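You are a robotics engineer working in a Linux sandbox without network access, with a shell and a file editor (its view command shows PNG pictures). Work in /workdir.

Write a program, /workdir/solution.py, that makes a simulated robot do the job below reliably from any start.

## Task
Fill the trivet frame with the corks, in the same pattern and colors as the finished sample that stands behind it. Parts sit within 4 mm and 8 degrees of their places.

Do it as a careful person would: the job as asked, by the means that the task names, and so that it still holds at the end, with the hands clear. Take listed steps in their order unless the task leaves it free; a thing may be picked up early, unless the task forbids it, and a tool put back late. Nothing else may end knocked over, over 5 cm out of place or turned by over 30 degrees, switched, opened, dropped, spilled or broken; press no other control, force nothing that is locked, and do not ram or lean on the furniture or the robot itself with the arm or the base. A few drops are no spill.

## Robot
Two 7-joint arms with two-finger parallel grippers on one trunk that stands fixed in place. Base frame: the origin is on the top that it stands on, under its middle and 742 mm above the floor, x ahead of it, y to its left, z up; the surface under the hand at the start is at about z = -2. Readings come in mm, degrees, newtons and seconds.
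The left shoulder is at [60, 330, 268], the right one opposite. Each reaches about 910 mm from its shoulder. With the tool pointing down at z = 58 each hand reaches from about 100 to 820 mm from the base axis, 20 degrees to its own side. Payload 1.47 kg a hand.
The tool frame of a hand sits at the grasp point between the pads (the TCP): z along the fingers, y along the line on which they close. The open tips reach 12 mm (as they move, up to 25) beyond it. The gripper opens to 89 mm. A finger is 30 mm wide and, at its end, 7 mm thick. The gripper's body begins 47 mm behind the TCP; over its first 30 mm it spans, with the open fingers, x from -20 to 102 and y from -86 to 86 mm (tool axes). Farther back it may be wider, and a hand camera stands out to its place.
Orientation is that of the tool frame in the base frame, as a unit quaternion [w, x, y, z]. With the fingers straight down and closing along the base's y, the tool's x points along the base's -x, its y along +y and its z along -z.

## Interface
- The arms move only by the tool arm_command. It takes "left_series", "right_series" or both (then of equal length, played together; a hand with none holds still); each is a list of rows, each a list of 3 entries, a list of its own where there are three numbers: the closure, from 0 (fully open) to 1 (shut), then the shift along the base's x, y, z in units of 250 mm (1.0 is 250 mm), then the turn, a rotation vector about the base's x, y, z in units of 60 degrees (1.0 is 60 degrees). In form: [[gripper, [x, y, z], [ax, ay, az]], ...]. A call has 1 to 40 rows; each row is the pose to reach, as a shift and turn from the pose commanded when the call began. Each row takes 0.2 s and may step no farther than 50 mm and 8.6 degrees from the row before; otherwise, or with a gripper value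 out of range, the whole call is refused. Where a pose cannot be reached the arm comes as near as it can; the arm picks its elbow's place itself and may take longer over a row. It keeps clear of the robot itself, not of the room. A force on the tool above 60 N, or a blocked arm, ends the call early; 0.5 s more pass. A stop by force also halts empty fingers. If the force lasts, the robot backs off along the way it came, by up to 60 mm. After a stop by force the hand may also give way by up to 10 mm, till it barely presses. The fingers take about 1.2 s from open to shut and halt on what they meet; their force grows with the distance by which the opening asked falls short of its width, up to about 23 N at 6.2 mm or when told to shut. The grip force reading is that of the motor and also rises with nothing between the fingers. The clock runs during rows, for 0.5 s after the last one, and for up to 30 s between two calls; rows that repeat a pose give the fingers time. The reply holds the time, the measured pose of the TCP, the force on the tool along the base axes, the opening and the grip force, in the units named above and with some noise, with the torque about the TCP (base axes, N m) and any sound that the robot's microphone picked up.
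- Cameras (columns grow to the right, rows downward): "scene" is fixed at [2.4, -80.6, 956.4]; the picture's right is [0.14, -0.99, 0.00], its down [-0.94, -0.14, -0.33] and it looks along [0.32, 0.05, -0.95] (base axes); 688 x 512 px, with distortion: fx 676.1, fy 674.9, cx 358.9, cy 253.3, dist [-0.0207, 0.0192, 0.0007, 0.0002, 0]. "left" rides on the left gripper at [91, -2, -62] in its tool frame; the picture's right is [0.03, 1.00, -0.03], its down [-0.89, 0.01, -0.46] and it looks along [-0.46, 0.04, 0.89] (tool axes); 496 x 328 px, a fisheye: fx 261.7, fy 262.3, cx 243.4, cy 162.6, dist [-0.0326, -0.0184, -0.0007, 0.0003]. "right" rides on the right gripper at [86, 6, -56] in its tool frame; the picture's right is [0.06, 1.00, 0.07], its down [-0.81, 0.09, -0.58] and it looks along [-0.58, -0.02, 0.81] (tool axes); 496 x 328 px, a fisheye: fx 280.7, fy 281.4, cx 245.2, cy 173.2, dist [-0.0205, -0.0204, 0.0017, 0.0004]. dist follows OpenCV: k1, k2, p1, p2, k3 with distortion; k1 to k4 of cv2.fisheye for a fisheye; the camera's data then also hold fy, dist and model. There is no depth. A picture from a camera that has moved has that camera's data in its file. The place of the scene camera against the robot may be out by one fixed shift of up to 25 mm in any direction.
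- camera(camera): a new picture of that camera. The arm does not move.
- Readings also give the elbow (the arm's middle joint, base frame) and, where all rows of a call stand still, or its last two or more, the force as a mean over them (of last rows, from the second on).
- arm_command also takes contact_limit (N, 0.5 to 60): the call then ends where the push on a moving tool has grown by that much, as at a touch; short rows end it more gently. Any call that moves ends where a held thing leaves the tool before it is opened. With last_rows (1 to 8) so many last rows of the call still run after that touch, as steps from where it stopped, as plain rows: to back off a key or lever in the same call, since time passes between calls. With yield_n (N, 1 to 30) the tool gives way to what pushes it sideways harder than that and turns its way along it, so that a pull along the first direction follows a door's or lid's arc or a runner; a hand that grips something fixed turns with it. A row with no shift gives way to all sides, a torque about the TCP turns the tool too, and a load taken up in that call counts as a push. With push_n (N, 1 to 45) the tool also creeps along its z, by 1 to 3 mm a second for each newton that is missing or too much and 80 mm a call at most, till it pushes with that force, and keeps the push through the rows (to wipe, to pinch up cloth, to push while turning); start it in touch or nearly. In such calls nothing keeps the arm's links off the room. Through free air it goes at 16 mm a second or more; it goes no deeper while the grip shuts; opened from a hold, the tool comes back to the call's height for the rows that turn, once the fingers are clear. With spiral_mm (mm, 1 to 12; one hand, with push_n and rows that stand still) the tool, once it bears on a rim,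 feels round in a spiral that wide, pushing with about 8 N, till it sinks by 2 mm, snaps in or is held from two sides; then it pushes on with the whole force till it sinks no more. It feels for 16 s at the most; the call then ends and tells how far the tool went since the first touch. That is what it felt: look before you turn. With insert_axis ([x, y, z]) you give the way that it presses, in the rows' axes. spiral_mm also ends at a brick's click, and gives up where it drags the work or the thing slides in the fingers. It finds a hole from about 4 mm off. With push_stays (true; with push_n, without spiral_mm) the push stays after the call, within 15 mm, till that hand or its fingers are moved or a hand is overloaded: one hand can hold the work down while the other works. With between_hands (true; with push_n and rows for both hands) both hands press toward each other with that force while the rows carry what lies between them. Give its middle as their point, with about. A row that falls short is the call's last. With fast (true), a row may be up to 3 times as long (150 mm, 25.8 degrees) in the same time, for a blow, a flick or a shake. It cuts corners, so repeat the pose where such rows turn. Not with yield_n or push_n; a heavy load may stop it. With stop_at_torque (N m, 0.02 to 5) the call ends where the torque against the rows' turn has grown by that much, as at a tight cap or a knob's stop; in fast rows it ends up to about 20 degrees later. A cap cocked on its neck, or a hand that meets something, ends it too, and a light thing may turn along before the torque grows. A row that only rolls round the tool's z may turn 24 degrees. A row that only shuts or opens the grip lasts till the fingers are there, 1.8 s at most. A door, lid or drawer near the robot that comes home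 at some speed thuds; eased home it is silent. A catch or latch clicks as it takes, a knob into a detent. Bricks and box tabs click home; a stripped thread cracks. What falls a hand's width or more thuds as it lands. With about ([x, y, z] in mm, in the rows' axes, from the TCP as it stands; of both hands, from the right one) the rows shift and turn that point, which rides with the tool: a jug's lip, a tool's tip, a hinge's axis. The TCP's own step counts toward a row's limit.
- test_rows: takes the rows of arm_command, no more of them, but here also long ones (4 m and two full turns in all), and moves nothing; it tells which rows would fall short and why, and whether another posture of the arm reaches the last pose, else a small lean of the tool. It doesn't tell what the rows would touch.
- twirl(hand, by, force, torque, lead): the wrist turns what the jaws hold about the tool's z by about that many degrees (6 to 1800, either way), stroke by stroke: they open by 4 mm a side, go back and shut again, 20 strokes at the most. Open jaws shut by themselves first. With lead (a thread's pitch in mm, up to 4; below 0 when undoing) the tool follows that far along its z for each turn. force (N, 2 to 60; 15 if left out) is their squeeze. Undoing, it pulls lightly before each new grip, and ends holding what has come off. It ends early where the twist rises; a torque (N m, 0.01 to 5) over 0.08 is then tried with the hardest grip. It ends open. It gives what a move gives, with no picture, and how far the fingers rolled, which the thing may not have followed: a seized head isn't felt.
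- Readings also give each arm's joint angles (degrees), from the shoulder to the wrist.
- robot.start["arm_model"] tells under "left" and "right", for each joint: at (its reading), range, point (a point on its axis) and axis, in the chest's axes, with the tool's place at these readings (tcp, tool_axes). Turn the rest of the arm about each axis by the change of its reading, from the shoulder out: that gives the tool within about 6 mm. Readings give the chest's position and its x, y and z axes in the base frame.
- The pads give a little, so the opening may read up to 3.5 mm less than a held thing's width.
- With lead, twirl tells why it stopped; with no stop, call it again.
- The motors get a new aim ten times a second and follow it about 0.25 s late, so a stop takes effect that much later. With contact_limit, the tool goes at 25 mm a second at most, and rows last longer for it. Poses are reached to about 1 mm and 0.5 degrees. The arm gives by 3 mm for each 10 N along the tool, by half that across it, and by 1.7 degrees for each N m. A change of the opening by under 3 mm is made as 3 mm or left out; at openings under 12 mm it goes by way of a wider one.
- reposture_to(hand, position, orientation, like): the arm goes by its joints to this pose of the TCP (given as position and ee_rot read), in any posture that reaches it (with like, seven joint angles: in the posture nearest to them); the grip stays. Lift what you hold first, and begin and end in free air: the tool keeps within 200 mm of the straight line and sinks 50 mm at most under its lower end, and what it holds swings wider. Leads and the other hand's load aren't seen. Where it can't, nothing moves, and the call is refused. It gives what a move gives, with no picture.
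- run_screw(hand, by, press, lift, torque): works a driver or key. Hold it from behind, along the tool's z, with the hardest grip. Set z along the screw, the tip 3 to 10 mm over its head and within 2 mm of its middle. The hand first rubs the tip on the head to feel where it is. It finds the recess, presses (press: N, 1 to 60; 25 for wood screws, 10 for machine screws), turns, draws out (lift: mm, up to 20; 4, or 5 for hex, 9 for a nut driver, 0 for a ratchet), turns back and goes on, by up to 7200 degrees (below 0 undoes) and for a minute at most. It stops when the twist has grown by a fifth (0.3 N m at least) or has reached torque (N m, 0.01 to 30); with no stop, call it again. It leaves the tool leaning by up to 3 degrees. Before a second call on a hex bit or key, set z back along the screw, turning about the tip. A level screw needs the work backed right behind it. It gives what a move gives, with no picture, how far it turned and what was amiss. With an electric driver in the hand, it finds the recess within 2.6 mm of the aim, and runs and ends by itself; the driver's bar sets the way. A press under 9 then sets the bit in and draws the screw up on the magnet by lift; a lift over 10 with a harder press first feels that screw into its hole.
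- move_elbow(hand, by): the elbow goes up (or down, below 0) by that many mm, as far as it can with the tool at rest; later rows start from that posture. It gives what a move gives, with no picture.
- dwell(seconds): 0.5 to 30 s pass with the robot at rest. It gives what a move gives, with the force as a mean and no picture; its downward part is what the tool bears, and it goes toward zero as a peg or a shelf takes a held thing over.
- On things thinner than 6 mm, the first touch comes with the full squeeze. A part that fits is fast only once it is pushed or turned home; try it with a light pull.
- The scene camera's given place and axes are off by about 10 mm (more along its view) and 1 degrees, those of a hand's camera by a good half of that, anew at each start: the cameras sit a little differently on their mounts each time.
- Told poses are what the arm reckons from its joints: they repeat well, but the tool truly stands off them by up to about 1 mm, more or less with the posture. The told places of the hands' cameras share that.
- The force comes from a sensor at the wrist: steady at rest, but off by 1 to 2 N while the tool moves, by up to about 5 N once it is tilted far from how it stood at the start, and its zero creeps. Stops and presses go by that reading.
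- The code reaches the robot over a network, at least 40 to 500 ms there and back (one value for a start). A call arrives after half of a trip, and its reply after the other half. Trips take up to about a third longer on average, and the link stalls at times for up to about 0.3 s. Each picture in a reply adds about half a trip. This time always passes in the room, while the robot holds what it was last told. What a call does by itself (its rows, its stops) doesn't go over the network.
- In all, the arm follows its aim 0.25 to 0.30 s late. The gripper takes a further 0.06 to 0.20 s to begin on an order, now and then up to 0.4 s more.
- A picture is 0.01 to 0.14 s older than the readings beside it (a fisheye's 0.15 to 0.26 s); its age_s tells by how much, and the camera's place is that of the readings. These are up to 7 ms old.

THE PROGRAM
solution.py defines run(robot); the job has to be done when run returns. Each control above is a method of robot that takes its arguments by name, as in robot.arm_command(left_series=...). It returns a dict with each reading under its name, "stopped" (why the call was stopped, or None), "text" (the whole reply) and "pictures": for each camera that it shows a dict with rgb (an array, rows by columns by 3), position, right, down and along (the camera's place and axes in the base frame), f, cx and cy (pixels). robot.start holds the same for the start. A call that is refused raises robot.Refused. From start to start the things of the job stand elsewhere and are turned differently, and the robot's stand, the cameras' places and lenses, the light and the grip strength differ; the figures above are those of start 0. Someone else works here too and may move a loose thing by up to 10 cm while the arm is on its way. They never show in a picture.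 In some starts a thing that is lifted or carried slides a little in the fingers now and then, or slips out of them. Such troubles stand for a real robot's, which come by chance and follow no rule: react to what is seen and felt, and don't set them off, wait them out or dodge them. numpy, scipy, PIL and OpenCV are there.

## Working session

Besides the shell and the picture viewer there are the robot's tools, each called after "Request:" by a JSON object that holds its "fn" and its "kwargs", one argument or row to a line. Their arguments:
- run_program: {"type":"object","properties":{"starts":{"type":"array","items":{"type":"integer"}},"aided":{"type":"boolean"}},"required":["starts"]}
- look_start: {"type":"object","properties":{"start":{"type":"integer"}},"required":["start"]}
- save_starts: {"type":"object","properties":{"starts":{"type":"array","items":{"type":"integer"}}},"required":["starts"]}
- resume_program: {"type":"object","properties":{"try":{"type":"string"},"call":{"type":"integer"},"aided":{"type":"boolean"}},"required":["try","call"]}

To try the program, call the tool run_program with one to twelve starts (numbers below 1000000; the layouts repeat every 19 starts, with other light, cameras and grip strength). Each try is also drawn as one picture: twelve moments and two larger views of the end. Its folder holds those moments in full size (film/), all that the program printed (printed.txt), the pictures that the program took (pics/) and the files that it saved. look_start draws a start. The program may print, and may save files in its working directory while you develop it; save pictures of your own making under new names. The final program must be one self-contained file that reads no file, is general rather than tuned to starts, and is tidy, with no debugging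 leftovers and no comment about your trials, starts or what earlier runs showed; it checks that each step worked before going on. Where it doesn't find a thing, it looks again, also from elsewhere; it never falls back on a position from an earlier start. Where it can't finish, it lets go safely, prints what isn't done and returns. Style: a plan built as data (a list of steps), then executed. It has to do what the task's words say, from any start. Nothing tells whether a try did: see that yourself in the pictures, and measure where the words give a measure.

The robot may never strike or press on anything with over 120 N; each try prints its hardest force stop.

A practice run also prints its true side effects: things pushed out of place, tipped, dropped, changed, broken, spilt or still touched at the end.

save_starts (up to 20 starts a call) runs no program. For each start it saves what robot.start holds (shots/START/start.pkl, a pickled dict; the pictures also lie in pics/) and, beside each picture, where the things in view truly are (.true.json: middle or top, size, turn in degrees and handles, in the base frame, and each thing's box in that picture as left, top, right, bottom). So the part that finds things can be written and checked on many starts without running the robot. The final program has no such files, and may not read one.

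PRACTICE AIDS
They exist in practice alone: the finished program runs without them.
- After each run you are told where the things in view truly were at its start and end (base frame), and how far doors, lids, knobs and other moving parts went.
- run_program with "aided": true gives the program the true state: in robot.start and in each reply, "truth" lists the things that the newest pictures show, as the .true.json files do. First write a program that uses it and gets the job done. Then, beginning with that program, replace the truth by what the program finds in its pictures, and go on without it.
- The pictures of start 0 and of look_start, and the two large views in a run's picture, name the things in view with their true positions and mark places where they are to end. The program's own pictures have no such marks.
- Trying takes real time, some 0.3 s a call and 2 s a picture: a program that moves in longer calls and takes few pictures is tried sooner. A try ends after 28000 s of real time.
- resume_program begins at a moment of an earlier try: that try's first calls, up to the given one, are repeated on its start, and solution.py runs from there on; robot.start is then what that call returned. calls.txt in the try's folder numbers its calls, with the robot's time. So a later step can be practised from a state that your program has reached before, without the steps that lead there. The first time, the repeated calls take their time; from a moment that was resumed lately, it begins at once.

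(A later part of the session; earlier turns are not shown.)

Request:
{"fn": "run_program", "kwargs": {
  "starts": [323,324,325,326,327,328,329,330,331,332]
}}

```text
start 323: the program ran to its end; ended at 837 s after 403 calls; force stops 0; side effects: none; picture: runs/027_start323/film.png
truly, at the start (base frame, mm): trivet frame middle [339.0, 68.0, 10.0], turned -99.0 degrees; plain cork middle [442.0, 274.0, 17.0], turned 91.0 degrees; plain cork middle [439.0, 350.0, 17.0], turned 92.0 degrees; stained cork middle [394.0, -246.0, 17.0], turned 92.0 degrees; stained cork middle [387.0, -164.0, 17.0], turned 94.0 degrees; plain cork middle [393.0, 266.0, 17.0], turned 92.0 degrees; plain cork middle [390.0, 349.0, 17.0], turned 92.0 degrees; stained cork middle [342.0, -250.0, 17.0], turned 94.0 degrees; stained cork middle [336.0, -177.0, 17.0], turned 92.0 degrees; plain cork middle [343.0, 265.0, 17.0], turned 92.0 degrees; plain cork middle [340.0, 347.0, 17.0], turned 92.0 degrees; stained cork middle [290.0, -256.0, 17.0], turned 96.0 degrees; stained cork middle [284.0, -172.0, 17.0], turned 94.0 degrees; plain cork middle [293.0, 263.0, 17.0], turned 92.0 degrees; plain cork middle [290.0, 345.0, 17.0], turned 92.0 degrees; stained cork middle [238.0, -258.0, 17.0], turned 93.0 degrees
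truly, at the end (base frame, mm): trivet frame middle [388.0, 80.0, 10.0], turned -100.0 degrees; plain cork middle [416.0, 26.0, 21.0], turned 81.0 degrees; plain cork middle [398.0, 77.0, 21.0], turned -100.0 degrees; stained cork middle [342.0, 99.0, 21.0], turned 170.0 degrees; stained cork middle [339.0, 78.0, 21.0], turned 171.0 degrees; plain cork middle [339.0, 137.0, 21.0], turned 81.0 degrees; plain cork middle [432.0, 120.0, 21.0], turned -99.0 degrees; stained cork middle [377.0, 21.0, 21.0], turned 170.0 degrees; stained cork middle [394.0, 116.0, 21.0], turned -10.0 degrees; plain cork middle [360.0, 133.0, 21.0], turned 81.0 degrees; plain cork middle [342.0, 39.0, 21.0], turned 80.0 degrees; stained cork middle [381.0, 42.0, 21.0], turned -10.0 degrees; stained cork middle [398.0, 137.0, 21.0], turned 170.0 degrees; plain cork middle [321.0, 42.0, 21.0], turned 80.0 degrees; plain cork middle [376.0, 81.0, 21.0], turned 80.0 degrees; stained cork middle [437.0, 81.0, 21.0], turned 170.0 degrees
lift the left hand clear
lift the right hand clear
fold the left arm away
fold the right arm away
find the frame
calibrate the left camera
the left camera's sightings of the frame disagree; looking again
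calibrate the right camera
read the sample
find the corks
fill stained slot A of cell (0, 1)
fill stained slot B of cell (0, 1)
fill stained slot A of cell (0, -1)
fill stained slot B of cell (0, -1)
fill plain slot A of cell (-1, 1)
fill plain slot B of cell (-1, 1)
fill plain slot A of cell (-1, -1)
fill plain slot B of cell (-1, -1)
fill plain slot A of cell (1, 1)
fill plain slot B of cell (1, 1)
fill plain slot A of cell (1, -1)
fill plain slot B of cell (1, -1)
fill stained slot A of cell (-1, 0)
fill stained slot B of cell (-1, 0)
fill stained slot A of cell (1, 0)
fill stained slot B of cell (1, 0)
fill plain slot A of cell (0, 0)
fill plain slot B of cell (0, 0)
inspect the frame
fold the left arm away
fold the right arm away
Done: the frame is filled like the sample.

start 324: the program ran to its end; ended at 978 s after 451 calls; force stops 0; side effects: none; picture: runs/027_start324/film.png
truly, at the start (base frame, mm): trivet frame middle [351.0, 196.0, 5.0], turned -77.0 degrees; plain cork middle [475.0, 402.0, 12.0], turned 98.0 degrees; plain cork middle [464.0, 482.0, 12.0], turned 98.0 degrees; stained cork middle [482.0, -100.0, 12.0], turned 113.0 degrees; stained cork middle [450.0, -24.0, 12.0], turned 113.0 degrees; plain cork middle [420.0, 391.0, 12.0], turned 95.0 degrees; plain cork middle [409.0, 474.0, 12.0], turned 98.0 degrees; stained cork middle [440.0, -126.0, 15.0], turned -134.0 degrees; stained cork middle [394.0, -27.0, 15.0], turned -160.0 degrees; plain cork middle [365.0, 387.0, 12.0], turned 98.0 degrees; plain cork middle [356.0, 455.0, 12.0], turned 99.0 degrees; stained cork middle [388.0, -140.0, 12.0], turned 113.0 degrees; stained cork middle [356.0, -65.0, 12.0], turned 113.0 degrees; plain cork middle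 [309.0, 380.0, 12.0], turned -83.0 degrees; plain cork middle [297.0, 470.0, 12.0], turned 95.0 degrees; stained cork middle [341.0, -160.0, 12.0], turned 113.0 degrees
truly, at the end (base frame, mm): trivet frame middle [351.0, 196.0, 5.0], turned -77.0 degrees; plain cork middle [341.0, 194.0, 15.0], turned 103.0 degrees; plain cork middle [363.0, 198.0, 16.0], turned 103.0 degrees; stained cork middle [306.0, 174.0, 15.0], turned -167.0 degrees; stained cork middle [359.0, 160.0, 15.0], turned -167.0 degrees; plain cork middle [304.0, 135.0, 15.0], turned 103.0 degrees; plain cork middle [398.0, 257.0, 15.0], turned 103.0 degrees; stained cork middle [396.0, 217.0, 15.0], turned -167.0 degrees; stained cork middle [343.0, 231.0, 15.0], turned -167.0 degrees; plain cork middle [304.0, 234.0, 16.0], turned 103.0 degrees; plain cork middle [325.0, 139.0, 15.0], turned 103.0 degrees; stained cork middle [301.0, 195.0, 15.0], turned -167.0 degrees; stained cork middle [338.0, 254.0, 15.0], turned -167.0 degrees; plain cork middle [282.0, 229.0, 15.0], turned -76.0 degrees; plain cork middle [375.0, 251.0, 15.0], turned 103.0 degrees; stained cork middle [401.0, 196.0, 15.0], turned -167.0 degrees
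lift the left hand clear
lift the right hand clear
fold the left arm away
fold the right arm away
find the frame
calibrate the left camera
calibrate the right camera
read the sample
find the corks
fill stained slot A of cell (0, 1)
fill stained slot B of cell (0, 1)
fill stained slot A of cell (0, -1)
fill stained slot B of cell (0, -1)
fill plain slot A of cell (-1, 1)
fill plain slot B of cell (-1, 1)
fill plain slot A of cell (-1, -1)
fill plain slot B of cell (-1, -1)
  the cork is not seen to lie in its slot
free the hand
inspect the frame
fill plain slot A of cell (1, 1)
fill plain slot B of cell (1, 1)
fill plain slot A of cell (1, -1)
  the fingers met something on their way down
free the hand
inspect the frame
fill plain slot A of cell (1, -1)
  the left arm cannot go straight there
free the hand
inspect the frame
fill plain slot A of cell (1, -1)
fill plain slot B of cell (1, -1)
fill stained slot A of cell (-1, 0)
fill stained slot B of cell (-1, 0)
fill stained slot A of cell (1, 0)
fill stained slot B of cell (1, 0)
fill plain slot A of cell (0, 0)
  the cork is not seen to lie in its slot
free the hand
inspect the frame
put a stray cork right
inspect the frame
fill plain slot B of cell (0, 0)
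inspect the frame
fold the left arm away
fold the right arm away
Done: the frame is filled like the sample.

start 325: the program ran to its end; ended at 720 s after 359 calls; force stops 0; side effects: none; picture: runs/027_start325/film.png
truly, at the start (base frame, mm): trivet frame middle [331.0, 94.0, 2.0], turned -50.0 degrees; plain cork middle [392.0, 289.0, 10.0], turned 81.0 degrees; plain cork middle [405.0, 374.0, 10.0], turned 81.0 degrees; stained cork middle [439.0, -187.0, 9.0], turned 98.0 degrees; stained cork middle [429.0, -119.0, 9.0], turned 95.0 degrees; plain cork middle [338.0, 306.0, 10.0], turned 78.0 degrees; plain cork middle [350.0, 383.0, 10.0], turned 81.0 degrees; stained cork middle [383.0, -195.0, 9.0], turned 98.0 degrees; stained cork middle [373.0, -123.0, 9.0], turned 98.0 degrees; plain cork middle [283.0, 315.0, 10.0], turned 81.0 degrees; plain cork middle [295.0, 391.0, 10.0], turned 81.0 degrees; stained cork middle [328.0, -203.0, 9.0], turned 98.0 degrees; stained cork middle [318.0, -131.0, 9.0], turned 98.0 degrees; plain cork middle [228.0, 323.0, 10.0], turned 81.0 degrees; plain cork middle [240.0, 400.0, 10.0], turned 81.0 degrees; stained cork middle [273.0, -211.0, 9.0], turned -86.0 degrees
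truly, at the end (base frame, mm): trivet frame middle [331.0, 94.0, 2.0], turned -50.0 degrees; plain cork middle [328.0, 155.0, 13.0], turned 130.0 degrees; plain cork middle [406.0, 96.0, 13.0], turned 131.0 degrees; stained cork middle [361.0, 134.0, 13.0], turned -140.0 degrees; stained cork middle [300.0, 55.0, 13.0], turned -140.0 degrees; plain cork middle [254.0, 93.0, 13.0], turned 131.0 degrees; plain cork middle [345.0, 170.0, 13.0], turned 130.0 degrees; stained cork middle [287.0, 72.0, 13.0], turned 40.0 degrees; stained cork middle [368.0, 49.0, 13.0], turned 40.0 degrees; plain cork middle [271.0, 107.0, 13.0], turned 130.0 degrees; plain cork middle [316.0, 19.0, 13.0], turned 131.0 degrees; stained cork middle [307.0, 123.0, 13.0], turned 40.0 degrees; stained cork middle [293.0, 140.0, 13.0], turned 40.0 degrees; plain cork middle [390.0, 81.0, 13.0], turned -50.0 degrees; plain cork middle [332.0, 34.0, 13.0], turned 130.0 degrees; stained cork middle [375.0, 117.0, 13.0], turned -139.0 degrees
lift the left hand clear
lift the right hand clear
fold the left arm away
fold the right arm away
find the frame
calibrate the left camera
calibrate the right camera
read the sample
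find the corks
fill stained slot A of cell (0, 1)
fill stained slot B of cell (0, 1)
fill stained slot A of cell (0, -1)
fill stained slot B of cell (0, -1)
fill plain slot A of cell (-1, 1)
fill plain slot B of cell (-1, 1)
fill plain slot A of cell (1, 1)
fill plain slot B of cell (1, 1)
fill plain slot A of cell (-1, -1)
fill plain slot B of cell (-1, -1)
fill plain slot A of cell (1, -1)
fill plain slot B of cell (1, -1)
fill stained slot A of cell (-1, 0)
fill stained slot B of cell (-1, 0)
fill stained slot A of cell (1, 0)
fill stained slot B of cell (1, 0)
fill plain slot A of cell (0, 0)
fill plain slot B of cell (0, 0)
inspect the frame
fold the left arm away
fold the right arm away
Done: the frame is filled like the sample.

start 326: the program ran to its end; ended at 1042 s after 476 calls; force stops 0; side effects: none; picture: runs/027_start326/film.png
truly, at the start (base frame, mm): trivet frame middle [282.0, -29.0, 11.0], turned 119.0 degrees; plain cork middle [330.0, 213.0, 17.0], turned 106.0 degrees; plain cork middle [311.0, 280.0, 17.0], turned -73.0 degrees; stained cork middle [478.0, -239.0, 17.0], turned 121.0 degrees; stained cork middle [436.0, -169.0, 17.0], turned 118.0 degrees; plain cork middle [278.0, 198.0, 17.0], turned 106.0 degrees; plain cork middle [257.0, 273.0, 17.0], turned 106.0 degrees; stained cork middle [435.0, -271.0, 17.0], turned 121.0 degrees; stained cork middle [390.0, -196.0, 17.0], turned 121.0 degrees; plain cork middle [226.0, 184.0, 17.0], turned 106.0 degrees; plain cork middle [206.0, 258.0, 17.0], turned 106.0 degrees; stained cork middle [385.0, -295.0, 17.0], turned 121.0 degrees; stained cork middle [343.0, -224.0, 17.0], turned 121.0 degrees; plain cork middle [175.0, 169.0, 17.0], turned 106.0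 degrees; plain cork middle [154.0, 244.0, 17.0], turned -76.0 degrees; stained cork middle [327.0, -306.0, 18.0], turned 127.0 degrees
truly, at the end (base frame, mm): trivet frame middle [282.0, -29.0, 11.0], turned 119.0 degrees; plain cork middle [204.0, -16.0, 22.0], turned -61.0 degrees; plain cork middle [223.0, -4.0, 22.0], turned -61.0 degrees; stained cork middle [232.0, -44.0, 22.0], turned 29.0 degrees; stained cork middle [243.0, -64.0, 22.0], turned -150.0 degrees; plain cork middle [273.0, -91.0, 22.0], turned 119.0 degrees; plain cork middle [311.0, 45.0, 22.0], turned 119.0 degrees; stained cork middle [252.0, 24.0, 22.0], turned -151.0 degrees; stained cork middle [300.0, -62.0, 22.0], turned -151.0 degrees; plain cork middle [252.0, -103.0, 22.0], turned -61.0 degrees; plain cork middle [359.0, -44.0, 22.0], turned -61.0 degrees; stained cork middle [263.0, 4.0, 22.0], turned -151.0 degrees; stained cork middle [312.0, -83.0, 22.0], turned -152.0 degrees; plain cork middle [290.0, 32.0, 22.0], turned 119.0 degrees; plain cork middle [271.0, -35.0, 22.0], turned -62.0 degrees; stained cork middle [319.0, 4.0, 22.0], turned 29.0 degrees
lift the left hand clear
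lift the right hand clear
fold the left arm away
fold the right arm away
find the frame
calibrate the left camera
calibrate the right camera
read the sample
find the corks
fill stained slot A of cell (0, -1)
fill stained slot B of cell (0, -1)
fill stained slot A of cell (0, 1)
fill stained slot B of cell (0, 1)
fill plain slot A of cell (-1, -1)
fill plain slot B of cell (-1, -1)
fill plain slot A of cell (-1, 1)
fill plain slot B of cell (-1, 1)
fill plain slot A of cell (1, 1)
fill plain slot B of cell (1, 1)
fill plain slot A of cell (1, -1)
fill plain slot B of cell (1, -1)
fill stained slot A of cell (-1, 0)
fill stained slot B of cell (-1, 0)
fill stained slot A of cell (1, 0)
  the cork slipped out
free the hand
inspect the frame
fill stained slot A of cell (1, 0)
fill stained slot B of cell (1, 0)
fill plain slot A of cell (0, 0)
fill plain slot B of cell (0, 0)
  the left arm fell short of its aim
free the hand
inspect the frame
fill plain slot B of cell (0, 0)
inspect the frame
put a stray cork right
inspect the frame
put a stray cork right
inspect the frame
fold the left arm away
fold the right arm away
Done: the frame is filled like the sample.

start 327: the program ran to its end; ended at 1020 s after 417 calls; force stops 0; side effects: none; picture: runs/027_start327/film.png
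truly, at the start (base frame, mm): trivet frame middle [282.0, 225.0, 4.0], turned -74.0 degrees; plain cork middle [337.0, 462.0, 10.0], turned 100.0 degrees; plain cork middle [323.0, 539.0, 10.0], turned 99.0 degrees; stained cork middle [441.0, -18.0, 13.0], turned 155.0 degrees; stained cork middle [430.0, 59.0, 10.0], turned 91.0 degrees; plain cork middle [286.0, 453.0, 10.0], turned 100.0 degrees; plain cork middle [272.0, 530.0, 10.0], turned 100.0 degrees; stained cork middle [377.0, -18.0, 10.0], turned 91.0 degrees; stained cork middle [375.0, 58.0, 10.0], turned 91.0 degrees; plain cork middle [234.0, 462.0, 12.0], turned -89.0 degrees; plain cork middle [221.0, 521.0, 10.0], turned 100.0 degrees; stained cork middle [323.0, -19.0, 10.0], turned 91.0 degrees; stained cork middle [321.0, 57.0, 10.0], turned 91.0 degrees; plain cork middle [184.0, 435.0, 10.0], turned 100.0 degrees; plain cork middle [171.0, 512.0, 10.0], turned 100.0 degrees; stained cork middle [259.0, -9.0, 13.0], turned 159.0 degrees
truly, at the end (base frame, mm): trivet frame middle [282.0, 225.0, 4.0], turned -74.0 degrees; plain cork middle [327.0, 290.0, 15.0], turned 107.0 degrees; plain cork middle [305.0, 284.0, 15.0], turned 107.0 degrees; stained cork middle [327.0, 250.0, 15.0], turned 16.0 degrees; stained cork middle [236.0, 199.0, 15.0], turned -164.0 degrees; plain cork middle [208.0, 256.0, 15.0], turned 106.0 degrees; plain cork middle [230.0, 262.0, 15.0], turned 106.0 degrees; stained cork middle [230.0, 223.0, 15.0], turned -164.0 degrees; stained cork middle [265.0, 284.0, 15.0], turned 16.0 degrees; plain cork middle [333.0, 187.0, 15.0], turned -74.0 degrees; plain cork middle [258.0, 165.0, 15.0], turned -73.0 degrees; stained cork middle [333.0, 228.0, 15.0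], turned 16.0 degrees; stained cork middle [271.0, 262.0, 15.0], turned 16.0 degrees; plain cork middle [356.0, 194.0, 15.0], turned 106.0 degrees; plain cork middle [237.0, 160.0, 15.0], turned 108.0 degrees; stained cork middle [292.0, 188.0, 15.0], turned 17.0 degrees
lift the left hand clear
lift the right hand clear
fold the left arm away
fold the right arm away
find the frame
calibrate the left camera
calibrate the right camera
read the sample
find the corks
fill stained slot A of cell (0, 1)
fill stained slot B of cell (0, 1)
fill stained slot A of cell (0, -1)
fill stained slot B of cell (0, -1)
fill plain slot A of cell (-1, 1)
fill plain slot B of cell (-1, 1)
fill plain slot A of cell (-1, -1)
fill plain slot B of cell (-1, -1)
fill plain slot A of cell (1, 1)
fill plain slot B of cell (1, 1)
fill plain slot A of cell (1, -1)
fill plain slot B of cell (1, -1)
fill stained slot A of cell (-1, 0)
fill stained slot B of cell (-1, 0)
  the cork is not seen to lie in its slot
free the hand
inspect the frame
fill stained slot A of cell (1, 0)
fill stained slot B of cell (1, 0)
fill plain slot A of cell (0, 0)
fill plain slot B of cell (0, 0)
inspect the frame
fold the left arm away
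fold the right arm away
Done: the frame is filled like the sample.

start 328: the program ran to its end; ended at 873 s after 388 calls; force stops 0; side effects: none; picture: runs/027_start328/film.png
truly, at the start (base frame, mm): trivet frame middle [263.0, 133.0, 7.0], turned -105.0 degrees; plain cork middle [389.0, 265.0, 15.0], turned 79.0 degrees; plain cork middle [403.0, 339.0, 15.0], turned 79.0 degrees; stained cork middle [355.0, -230.0, 14.0], turned 85.0 degrees; stained cork middle [362.0, -164.0, 14.0], turned -95.0 degrees; plain cork middle [335.0, 275.0, 15.0], turned 79.0 degrees; plain cork middle [349.0, 350.0, 15.0], turned 79.0 degrees; stained cork middle [300.0, -225.0, 14.0], turned 85.0 degrees; stained cork middle [306.0, -156.0, 14.0], turned 85.0 degrees; plain cork middle [280.0, 286.0, 15.0], turned 79.0 degrees; plain cork middle [295.0, 360.0, 15.0], turned 79.0 degrees; stained cork middle [245.0, -221.0, 14.0], turned 85.0 degrees; stained cork middle [251.0, -151.0, 14.0], turned 85.0 degrees; plain cork middle [226.0, 297.0, 15.0], turned 79.0 degrees; plain cork middle [241.0, 371.0, 15.0], turned 79.0 degrees; stained cork middle [183.0, -231.0, 17.0], turned -151.0 degrees
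truly, at the end (base frame, mm): trivet frame middle [263.0, 133.0, 7.0], turned -105.0 degrees; plain cork middle [192.0, 101.0, 18.0], turned -105.0 degrees; plain cork middle [287.0, 76.0, 18.0], turned 74.0 degrees; stained cork middle [307.0, 109.0, 18.0], turned -15.0 degrees; stained cork middle [253.0, 96.0, 18.0], turned 165.0 degrees; plain cork middle [239.0, 190.0, 18.0], turned 74.0 degrees; plain cork middle [213.0, 95.0, 18.0], turned 75.0 degrees; stained cork middle [247.0, 74.0, 18.0], turned 165.0 degrees; stained cork middle [279.0, 191.0, 18.0], turned 165.0 degrees; plain cork middle [218.0, 196.0, 18.0], turned 74.0 degrees; plain cork middle [313.0, 170.0, 18.0], turned 75.0 degrees; stained cork middle [213.0, 134.0, 18.0], turned 165.0 degrees; stained cork middle [273.0, 170.0, 18.0], turned 165.0 degrees; plain cork middle [308.0, 70.0, 18.0], turned -105.0 degrees; plain cork middle [335.0, 164.0, 18.0], turned -105.0 degrees; stained cork middle [313.0, 132.0, 18.0], turned -15.0 degrees
lift the left hand clear
lift the right hand clear
fold the left arm away
fold the right arm away
find the frame
calibrate the left camera
calibrate the right camera
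read the sample
find the corks
fill stained slot A of cell (0, 1)
fill stained slot B of cell (0, 1)
fill stained slot A of cell (0, -1)
fill stained slot B of cell (0, -1)
fill plain slot A of cell (-1, 1)
fill plain slot B of cell (-1, 1)
fill plain slot A of cell (-1, -1)
fill plain slot B of cell (-1, -1)
fill plain slot A of cell (1, 1)
fill plain slot B of cell (1, 1)
fill plain slot A of cell (1, -1)
fill plain slot B of cell (1, -1)
fill stained slot A of cell (-1, 0)
fill stained slot B of cell (-1, 0)
fill stained slot A of cell (1, 0)
fill stained slot B of cell (1, 0)
fill plain slot A of cell (0, 0)
fill plain slot B of cell (0, 0)
inspect the frame
fold the left arm away
fold the right arm away
Done: the frame is filled like the sample.

start 329: the program ran to its end; ended at 1086 s after 482 calls; force stops 0; side effects: none; picture: runs/027_start329/film.png
truly, at the start (base frame, mm): trivet frame middle [244.0, 3.0, 5.0], turned -112.0 degrees; plain cork middle [395.0, 182.0, 12.0], turned 74.0 degrees; plain cork middle [418.0, 260.0, 12.0], turned 74.0 degrees; stained cork middle [455.0, -296.0, 4.0], turned 77.0 degrees; stained cork middle [341.0, -175.0, 12.0], turned 86.0 degrees; plain cork middle [343.0, 197.0, 12.0], turned 74.0 degrees; plain cork middle [366.0, 275.0, 12.0], turned 74.0 degrees; stained cork middle [286.0, -255.0, 12.0], turned 86.0 degrees; stained cork middle [291.0, -179.0, 12.0], turned 86.0 degrees; plain cork middle [291.0, 212.0, 12.0], turned 74.0 degrees; plain cork middle [314.0, 290.0, 12.0], turned 74.0 degrees; stained cork middle [238.0, -252.0, 12.0], turned 86.0 degrees; stained cork middle [243.0, -176.0, 12.0], turned 86.0 degrees; plain cork middle [247.0, 211.0, 14.0], turned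 65.0 degrees; plain cork middle [263.0, 306.0, 12.0], turned 74.0 degrees; stained cork middle [189.0, -249.0, 12.0], turned 86.0 degrees
truly, at the end (base frame, mm): trivet frame middle [244.0, 3.0, 5.0], turned -112.0 degrees; plain cork middle [260.0, -55.0, 16.0], turned 68.0 degrees; plain cork middle [316.0, 25.0, 16.0], turned -113.0 degrees; stained cork middle [293.0, -4.0, 16.0], turned -22.0 degrees; stained cork middle [267.0, 59.0, 16.0], turned 158.0 degrees; plain cork middle [229.0, 62.0, 16.0], turned 68.0 degrees; plain cork middle [191.0, -27.0, 16.0], turned 69.0 degrees; stained cork middle [258.0, 38.0, 16.0], turned 159.0 degrees; stained cork middle [230.0, -31.0, 16.0], turned 159.0 degrees; plain cork middle [207.0, 70.0, 16.0], turned 69.0 degrees; plain cork middle [171.0, -20.0, 16.0], turned 68.0 degrees; stained cork middle [204.0, 31.0, 16.0], turned 158.0 degrees; stained cork middle [222.0, -52.0, 16.0], turned 159.0 degrees; plain cork middle [280.0, -63.0, 16.0], turned 68.0 degrees; plain cork middle [296.0, 34.0, 16.0], turned 68.0 degrees; stained cork middle [284.0, -26.0, 16.0], turned 158.0 degrees
lift the left hand clear
lift the right hand clear
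fold the left arm away
fold the right arm away
find the frame
calibrate the left camera
calibrate the right camera
read the sample
find the corks
fill stained slot A of cell (0, -1)
fill stained slot B of cell (0, -1)
fill stained slot A of cell (0, 1)
fill stained slot B of cell (0, 1)
fill plain slot A of cell (-1, 1)
fill plain slot B of cell (-1, 1)
fill plain slot A of cell (-1, -1)
fill plain slot B of cell (-1, -1)
fill plain slot A of cell (1, -1)
fill plain slot B of cell (1, -1)
fill plain slot A of cell (1, 1)
fill plain slot B of cell (1, 1)
  the cork slipped out
free the hand
inspect the frame
fill plain slot B of cell (1, 1)
fill stained slot A of cell (-1, 0)
fill stained slot B of cell (-1, 0)
fill stained slot A of cell (1, 0)
fill stained slot B of cell (1, 0)
  the cork slipped out
free the hand
inspect the frame
fill stained slot B of cell (1, 0)
fill plain slot A of cell (0, 0)
fill plain slot B of cell (0, 0)
  the fingers met something on their way down
free the hand
inspect the frame
fill plain slot B of cell (0, 0)
  the fingers met something on their way down
free the hand
inspect the frame
fill plain slot B of cell (0, 0)
  the fingers met something on their way down
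free the hand
inspect the frame
fill plain slot B of cell (0, 0)
inspect the frame
fold the left arm away
fold the right arm away
Done: the frame is filled like the sample.

start 330: the program ran to its end; ended at 866 s after 399 calls; force stops 0; side effects: none; picture: runs/027_start330/film.png
truly, at the start (base frame, mm): trivet frame middle [287.0, 94.0, 9.0], turned 166.0 degrees; plain cork middle [479.0, 256.0, 16.0], turned 93.0 degrees; plain cork middle [490.0, 409.0, 8.0], turned -166.0 degrees; stained cork middle [428.0, -251.0, 15.0], turned 82.0 degrees; stained cork middle [439.0, -170.0, 15.0], turned 82.0 degrees; plain cork middle [431.0, 253.0, 16.0], turned 93.0 degrees; plain cork middle [427.0, 327.0, 16.0], turned 93.0 degrees; stained cork middle [376.0, -244.0, 15.0], turned 82.0 degrees; stained cork middle [387.0, -163.0, 15.0], turned 82.0 degrees; plain cork middle [383.0, 251.0, 16.0], turned 93.0 degrees; plain cork middle [379.0, 324.0, 16.0], turned 93.0 degrees; stained cork middle [324.0, -237.0, 15.0], turned 82.0 degrees; stained cork middle [334.0, -156.0, 15.0], turned 82.0 degrees; plain cork middle [335.0, 248.0, 16.0], turned 93.0 degrees; plain cork middle [331.0, 322.0, 16.0], turned 93.0 degrees; stained cork middle [271.0, -229.0, 15.0], turned 82.0 degrees
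truly, at the end (base frame, mm): trivet frame middle [287.0, 94.0, 9.0], turned 167.0 degrees; plain cork middle [284.0, 83.0, 20.0], turned 166.0 degrees; plain cork middle [326.0, 45.0, 20.0], turned 167.0 degrees; stained cork middle [263.0, 48.0, 20.0], turned -102.0 degrees; stained cork middle [310.0, 140.0, 20.0], turned 78.0 degrees; plain cork middle [344.0, 119.0, 20.0], turned 167.0 degrees; plain cork middle [349.0, 141.0, 20.0], turned 167.0 degrees; stained cork middle [287.0, 145.0, 20.0], turned -103.0 degrees; stained cork middle [346.0, 80.0, 20.0], turned 77.0 degrees; plain cork middle [252.0, 166.0, 20.0], turned 167.0 degrees; plain cork middle [229.0, 67.0, 20.0], turned -14.0 degrees; stained cork middle [324.0, 85.0, 20.0], turned 77.0 degrees; stained cork middle [228.0, 109.0, 20.0], turned 76.0 degrees; plain cork middle [246.0, 142.0, 20.0], turned 167.0 degrees; plain cork middle [224.0, 45.0, 20.0], turned 166.0 degrees; stained cork middle [286.0, 43.0, 20.0], turned 77.0 degrees
lift the left hand clear
lift the right hand clear
fold the left arm away
fold the right arm away
find the frame
calibrate the left camera
calibrate the right camera
read the sample
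find the corks
fill stained slot A of cell (0, 1)
fill stained slot B of cell (0, 1)
fill stained slot A of cell (0, -1)
fill stained slot B of cell (0, -1)
fill plain slot A of cell (1, 1)
fill plain slot B of cell (1, 1)
fill plain slot A of cell (-1, 1)
fill plain slot B of cell (-1, 1)
fill plain slot A of cell (1, -1)
fill plain slot B of cell (1, -1)
fill plain slot A of cell (-1, -1)
fill plain slot B of cell (-1, -1)
fill stained slot A of cell (1, 0)
fill stained slot B of cell (1, 0)
fill stained slot A of cell (-1, 0)
fill stained slot B of cell (-1, 0)
fill plain slot A of cell (0, 0)
  the cork is not seen to lie in its slot
free the hand
inspect the frame
put a stray cork right
inspect the frame
fill plain slot B of cell (0, 0)
inspect the frame
fold the left arm away
fold the right arm away
Done: the frame is filled like the sample.

start 331: the program ran to its end; ended at 861 s after 440 calls; force stops 0; side effects: none; picture: runs/027_start331/film.png
truly, at the start (base frame, mm): trivet frame middle [274.0, 149.0, 7.0], turned -110.0 degrees; plain cork middle [444.0, 312.0, 14.0], turned 71.0 degrees; plain cork middle [463.0, 367.0, 14.0], turned -108.0 degrees; stained cork middle [443.0, -170.0, 14.0], turned 67.0 degrees; stained cork middle [470.0, -103.0, 14.0], turned 69.0 degrees; plain cork middle [446.0, 225.0, 6.0], turned 68.0 degrees; plain cork middle [414.0, 390.0, 14.0], turned 75.0 degrees; stained cork middle [393.0, -148.0, 14.0], turned 69.0 degrees; stained cork middle [419.0, -83.0, 14.0], turned 69.0 degrees; plain cork middle [345.0, 350.0, 14.0], turned 71.0 degrees; plain cork middle [366.0, 415.0, 14.0], turned 71.0 degrees; stained cork middle [342.0, -128.0, 14.0], turned 69.0 degrees; stained cork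 middle [367.0, -63.0, 14.0], turned 69.0 degrees; plain cork middle [292.0, 364.0, 14.0], turned 71.0 degrees; plain cork middle [315.0, 432.0, 14.0], turned 71.0 degrees; stained cork middle [290.0, -108.0, 14.0], turned 68.0 degrees
truly, at the end (base frame, mm): trivet frame middle [274.0, 149.0, 7.0], turned -110.0 degrees; plain cork middle [283.0, 145.0, 18.0], turned 70.0 degrees; plain cork middle [264.0, 153.0, 17.0], turned 70.0 degrees; stained cork middle [235.0, 176.0, 18.0], turned -20.0 degrees; stained cork middle [320.0, 144.0, 17.0], turned 160.0 degrees; plain cork middle [237.0, 211.0, 17.0], turned -108.0 degrees; plain cork middle [322.0, 180.0, 17.0], turned 70.0 degrees; stained cork middle [313.0, 123.0, 18.0], turned -20.0 degrees; stained cork middle [254.0, 96.0, 17.0], turned 160.0 degrees; plain cork middle [205.0, 126.0, 18.0], turned 70.0 degrees; plain cork middle [226.0, 118.0, 18.0], turned 70.0 degrees; stained cork middle [228.0, 155.0, 17.0], turned -18.0 degrees; stained cork middle [293.0, 202.0, 17.0], turned -20.0 degrees; plain cork middle [257.0, 204.0, 17.0], turned 70.0 degrees; plain cork middle [343.0, 173.0, 18.0], turned 69.0 degrees; stained cork middle [262.0, 116.0, 17.0], turned 159.0 degrees
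lift the left hand clear
lift the right hand clear
fold the left arm away
fold the right arm away
find the frame
calibrate the left camera
calibrate the right camera
read the sample
find the corks
fill stained slot A of cell (0, 1)
fill stained slot B of cell (0, 1)
fill stained slot A of cell (0, -1)
fill stained slot B of cell (0, -1)
fill plain slot A of cell (-1, 1)
fill plain slot B of cell (-1, 1)
fill plain slot A of cell (-1, -1)
fill plain slot B of cell (-1, -1)
fill plain slot A of cell (1, 1)
fill plain slot B of cell (1, 1)
fill plain slot A of cell (1, -1)
fill plain slot B of cell (1, -1)
fill stained slot A of cell (-1, 0)
fill stained slot B of cell (-1, 0)
  the fingers met something on their way down
free the hand
inspect the frame
fill stained slot B of cell (-1, 0)
fill stained slot A of cell (1, 0)
fill stained slot B of cell (1, 0)
  the cork is not seen to lie in its slot
free the hand
inspect the frame
fill plain slot A of cell (0, 0)
fill plain slot B of cell (0, 0)
inspect the frame
fold the left arm away
fold the right arm away
Done: the frame is filled like the sample.

start 332: the program ran to its end; ended at 1048 s after 480 calls; force stops 0; side effects: none; picture: runs/027_start332/film.png
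truly, at the start (base frame, mm): trivet frame middle [290.0, 115.0, 6.0], turned -46.0 degrees; plain cork middle [438.0, 334.0, 13.0], turned 66.0 degrees; plain cork middle [469.0, 403.0, 13.0], turned 66.0 degrees; stained cork middle [362.0, -198.0, 13.0], turned 62.0 degrees; stained cork middle [403.0, -125.0, 13.0], turned 61.0 degrees; plain cork middle [391.0, 354.0, 13.0], turned 66.0 degrees; plain cork middle [422.0, 424.0, 13.0], turned 66.0 degrees; stained cork middle [320.0, -175.0, 13.0], turned 63.0 degrees; stained cork middle [355.0, -109.0, 13.0], turned 62.0 degrees; plain cork middle [343.0, 375.0, 13.0], turned 66.0 degrees; plain cork middle [374.0, 445.0, 13.0], turned 66.0 degrees; stained cork middle [277.0, -152.0, 13.0], turned 62.0 degrees; stained cork middle [313.0, -86.0, 13.0], turned 62.0 degrees; plain cork middle [296.0, 396.0, 13.0], turned 66.0 degrees; plain cork middle [327.0, 466.0, 13.0], turned 64.0 degrees; stained cork middle [233.0, -118.0, 15.0], turned 3.0 degrees
truly, at the end (base frame, mm): trivet frame middle [290.0, 115.0, 6.0], turned -46.0 degrees; plain cork middle [296.0, 57.0, 17.0], turned -46.0 degrees; plain cork middle [282.0, 107.0, 17.0], turned 135.0 degrees; stained cork middle [316.0, 154.0, 17.0], turned -137.0 degrees; stained cork middle [266.0, 140.0, 17.0], turned 44.0 degrees; plain cork middle [363.0, 121.0, 17.0], turned 134.0 degrees; plain cork middle [232.0, 122.0, 17.0], turned 134.0 degrees; stained cork middle [250.0, 90.0, 17.0], turned 43.0 degrees; stained cork middle [314.0, 90.0, 17.0], turned 44.0 degrees; plain cork middle [217.0, 108.0, 17.0], turned 134.0 degrees; plain cork middle [283.0, 173.0, 17.0], turned 132.0 degrees; stained cork middle [264.0, 75.0, 17.0], turned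 44.0 degrees; stained cork middle [330.0, 74.0, 17.0], turned 44.0 degrees; plain cork middle [298.0, 187.0, 17.0], turned 132.0 degrees; plain cork middle [297.0, 122.0, 17.0], turned 134.0 degrees; stained cork middle [330.0, 139.0, 17.0], turned -137.0 degrees
lift the left hand clear
lift the right hand clear
fold the left arm away
fold the right arm away
find the frame
calibrate the left camera
calibrate the right camera
read the sample
find the corks
fill stained slot A of cell (0, 1)
fill stained slot B of cell (0, 1)
fill stained slot A of cell (0, -1)
fill stained slot B of cell (0, -1)
fill plain slot A of cell (-1, 1)
  the cork is not seen to lie in its slot
free the hand
inspect the frame
fill plain slot B of cell (-1, 1)
fill plain slot A of cell (1, 1)
  the cork is not seen to lie in its slot
free the hand
inspect the frame
put a stray cork right
inspect the frame
fill plain slot B of cell (1, 1)
fill plain slot A of cell (-1, -1)
fill plain slot B of cell (-1, -1)
  the cork did not come up
free the hand
inspect the frame
fill plain slot B of cell (-1, -1)
fill plain slot A of cell (1, -1)
fill plain slot B of cell (1, -1)
fill stained slot A of cell (-1, 0)
fill stained slot B of cell (-1, 0)
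fill stained slot A of cell (1, 0)
fill stained slot B of cell (1, 0)
fill plain slot A of cell (0, 0)
fill plain slot B of cell (0, 0)
inspect the frame
put a stray cork right
inspect the frame
put a stray cork right
inspect the frame
fold the left arm away
fold the right arm away
Done: the frame is filled like the sample.
```

```bash
cd /workdir; python - <<'E'
import glob,cv2,numpy as np
ims=[]
for d in sorted(glob.glob('/workdir/runs/027*')):
    for f in (sorted(glob.glob(d+'/film/*.png'))[-1],sorted(glob.glob(d+'/pics/*.png'))[-1]):
        im=cv2.resize(cv2.imread(f),(496,328),interpolation=cv2.INTER_AREA); cv2.putText(im,d[-3:],(4,18),0,.6,(0,255,0),2); ims.append(im)
cv2.imwrite('/workdir/ends_027.png',np.vstack([np.hstack(ims[i:i+4]) for i in range(0,20,4)]))
E
cmp solution.py dev/final_027.py && cmp solution.py runs/027_start323/solution.py && echo same; grep -n -i 'debug\|truth\|pickle\|open(' solution.py; tail -75 solution.py
```

```text
same
    """As a last resort, lower a held cork until it touches something and let it go there."""
    if bench.holding():
        arm = bench.grip.arm
        arm.move(shifted(arm.aim, (bench.table + 36 - arm.aim.position[2]) * Z), 3.0, guard=2.5)
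        let_go(bench)
    bench.grip = None


def withdrawal(bench):
    return [Step(f"fold the {arm.side} arm away", Bench.park, (arm,), 3) for arm in bench.arms]


def preparation(bench):
    return [*[Step(f"lift the {arm.side} hand clear", Bench.lift_clear, (arm,), 2) for arm in bench.arms],
            *withdrawal(bench),
            Step("find the frame", find_frame, tries=2),
            *[Step(f"calibrate the {arm.side} camera", calibrate, (arm,), 2) for arm in bench.arms],
            Step("read the sample", read_pattern, tries=2),
            Step("find the corks", survey, tries=2)]


def remaining_work(bench):
    """The steps that are left, as far as is known; slots that gave trouble come last."""
    def order(slot):
        along, across = np.abs(slot.cell[::-1] if slot.along_y else slot.cell)
        nearness = min(distance(bench.frame.middle_of(slot.cell), arm.shoulder) for arm in bench.arms)
        return bench.tries[slot] // 3, LAYING_ORDER.index((along, across)), nearness, slot

    if bench.strays() and bench.open_slots():
        return [Step("put a stray cork right", put_right, (bench.strays()[0],))]
    return [Step(f"fill {describe(slot)}", fill, (slot,)) for slot in sorted(bench.open_slots(), key=order)]


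def describe(slot):
    return f"{'stained' if slot.stained else 'plain'} slot {'AB'[slot.half > 0]} of cell {slot.cell}"


RELEASE = [Step("free the hand", free_hand, tries=3)]
LAST_RESORT = [Step("set the cork down", set_down, tries=2)]
REVIEW = [Step("inspect the frame", inspect, tries=2)]


def execute(bench, plan):
    """Carry out the steps in order. False as soon as one has failed in all its tries."""
    for step in plan:
        print(step.purpose)
        for _ in range(step.tries):
            try:
                step.action(bench, *step.arguments)
                break
            except Setback as setback:
                print(f"  {setback}")
        else:
            return False
    return True


def run(robot):
    bench = Bench(robot)
    going = execute(bench, preparation(bench))
    most, spare = 0, SPARE_ROUNDS
    while going and spare and bench.open_slots():
        if not execute(bench, remaining_work(bench)) and not execute(bench, RELEASE):
            execute(bench, LAST_RESORT)
        going = execute(bench, REVIEW)
        most, spare = max(most, len(bench.filled)), SPARE_ROUNDS if len(bench.filled) > most else spare - 1
    execute(bench, withdrawal(bench))
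    if not bench.slots:
        print("Not done: no cork has been laid in the frame.")
    elif bench.open_slots():
        print("Not done:", ", ".join(map(describe, bench.open_slots())))
    else:
        print("Done: the frame is filled like the sample." if going else "Not done: the last inspection of the frame.")
```

View /workdir/ends_027.png

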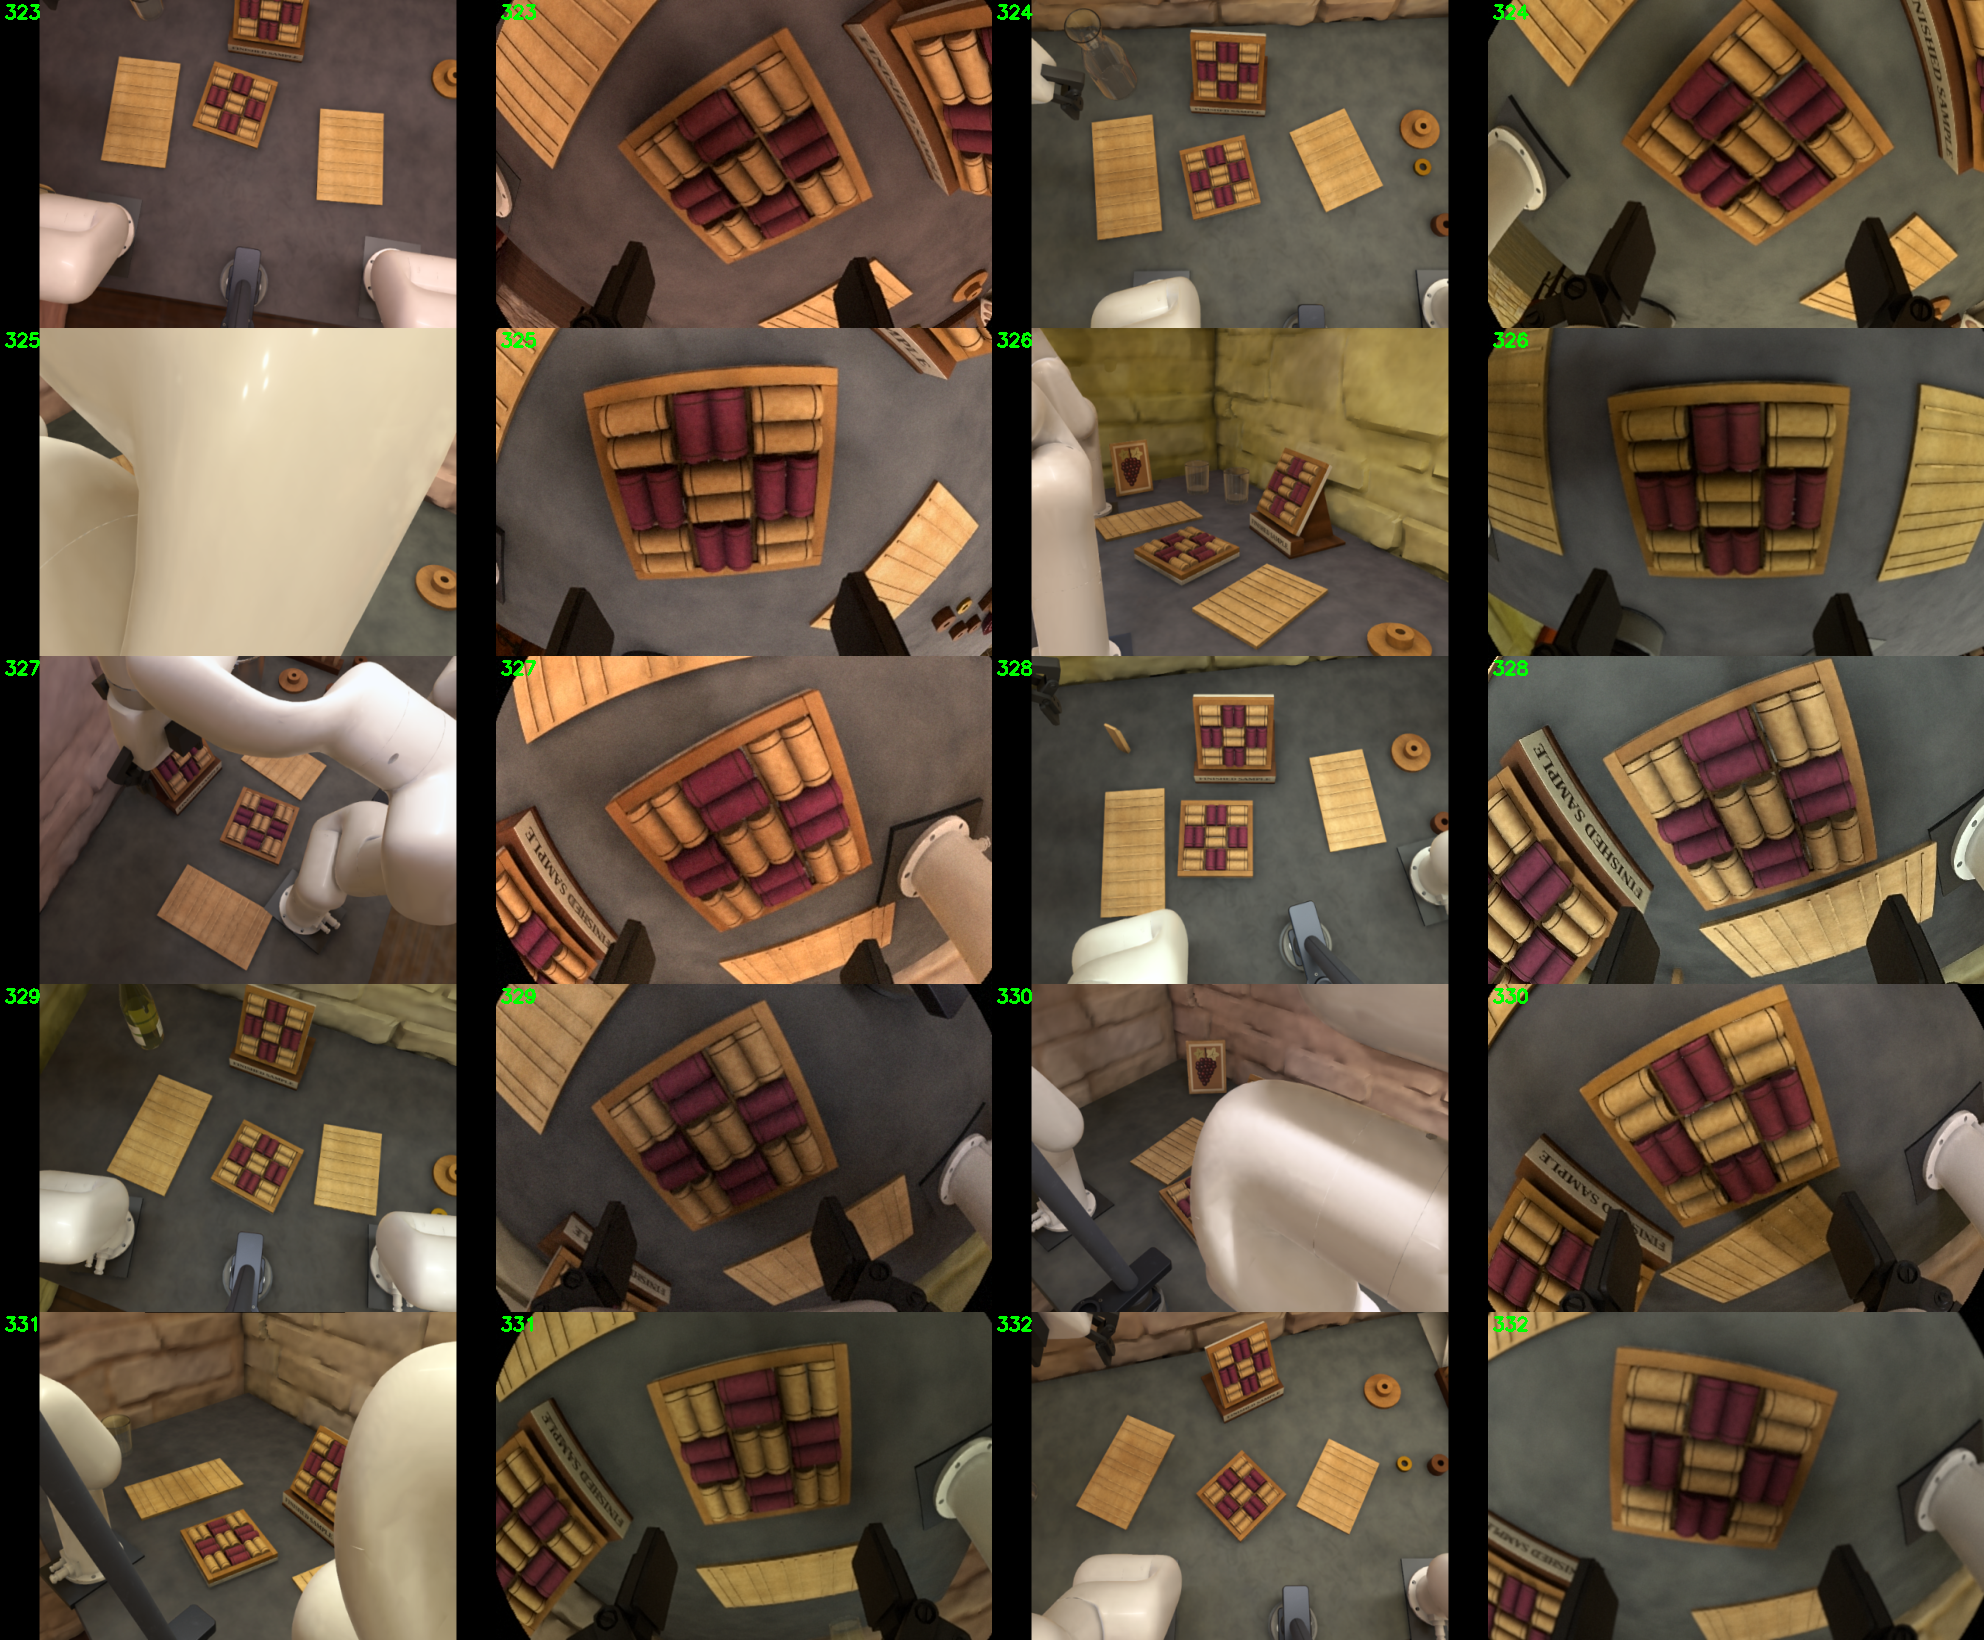

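```bash
cd /workdir && cmp solution.py dev/final_027.py && echo same && python3 -m py_compile solution.py && echo compiles && wc -l solution.py && grep -nE "open\(|imwrite|imread|pickle|np\.load|np\.save|truth" solution.py; ls -d */ | head -30
```

```text
same
compiles
1760 solution.py
__pycache__/
dev/
pics/
runs/
shots/
start0/
```

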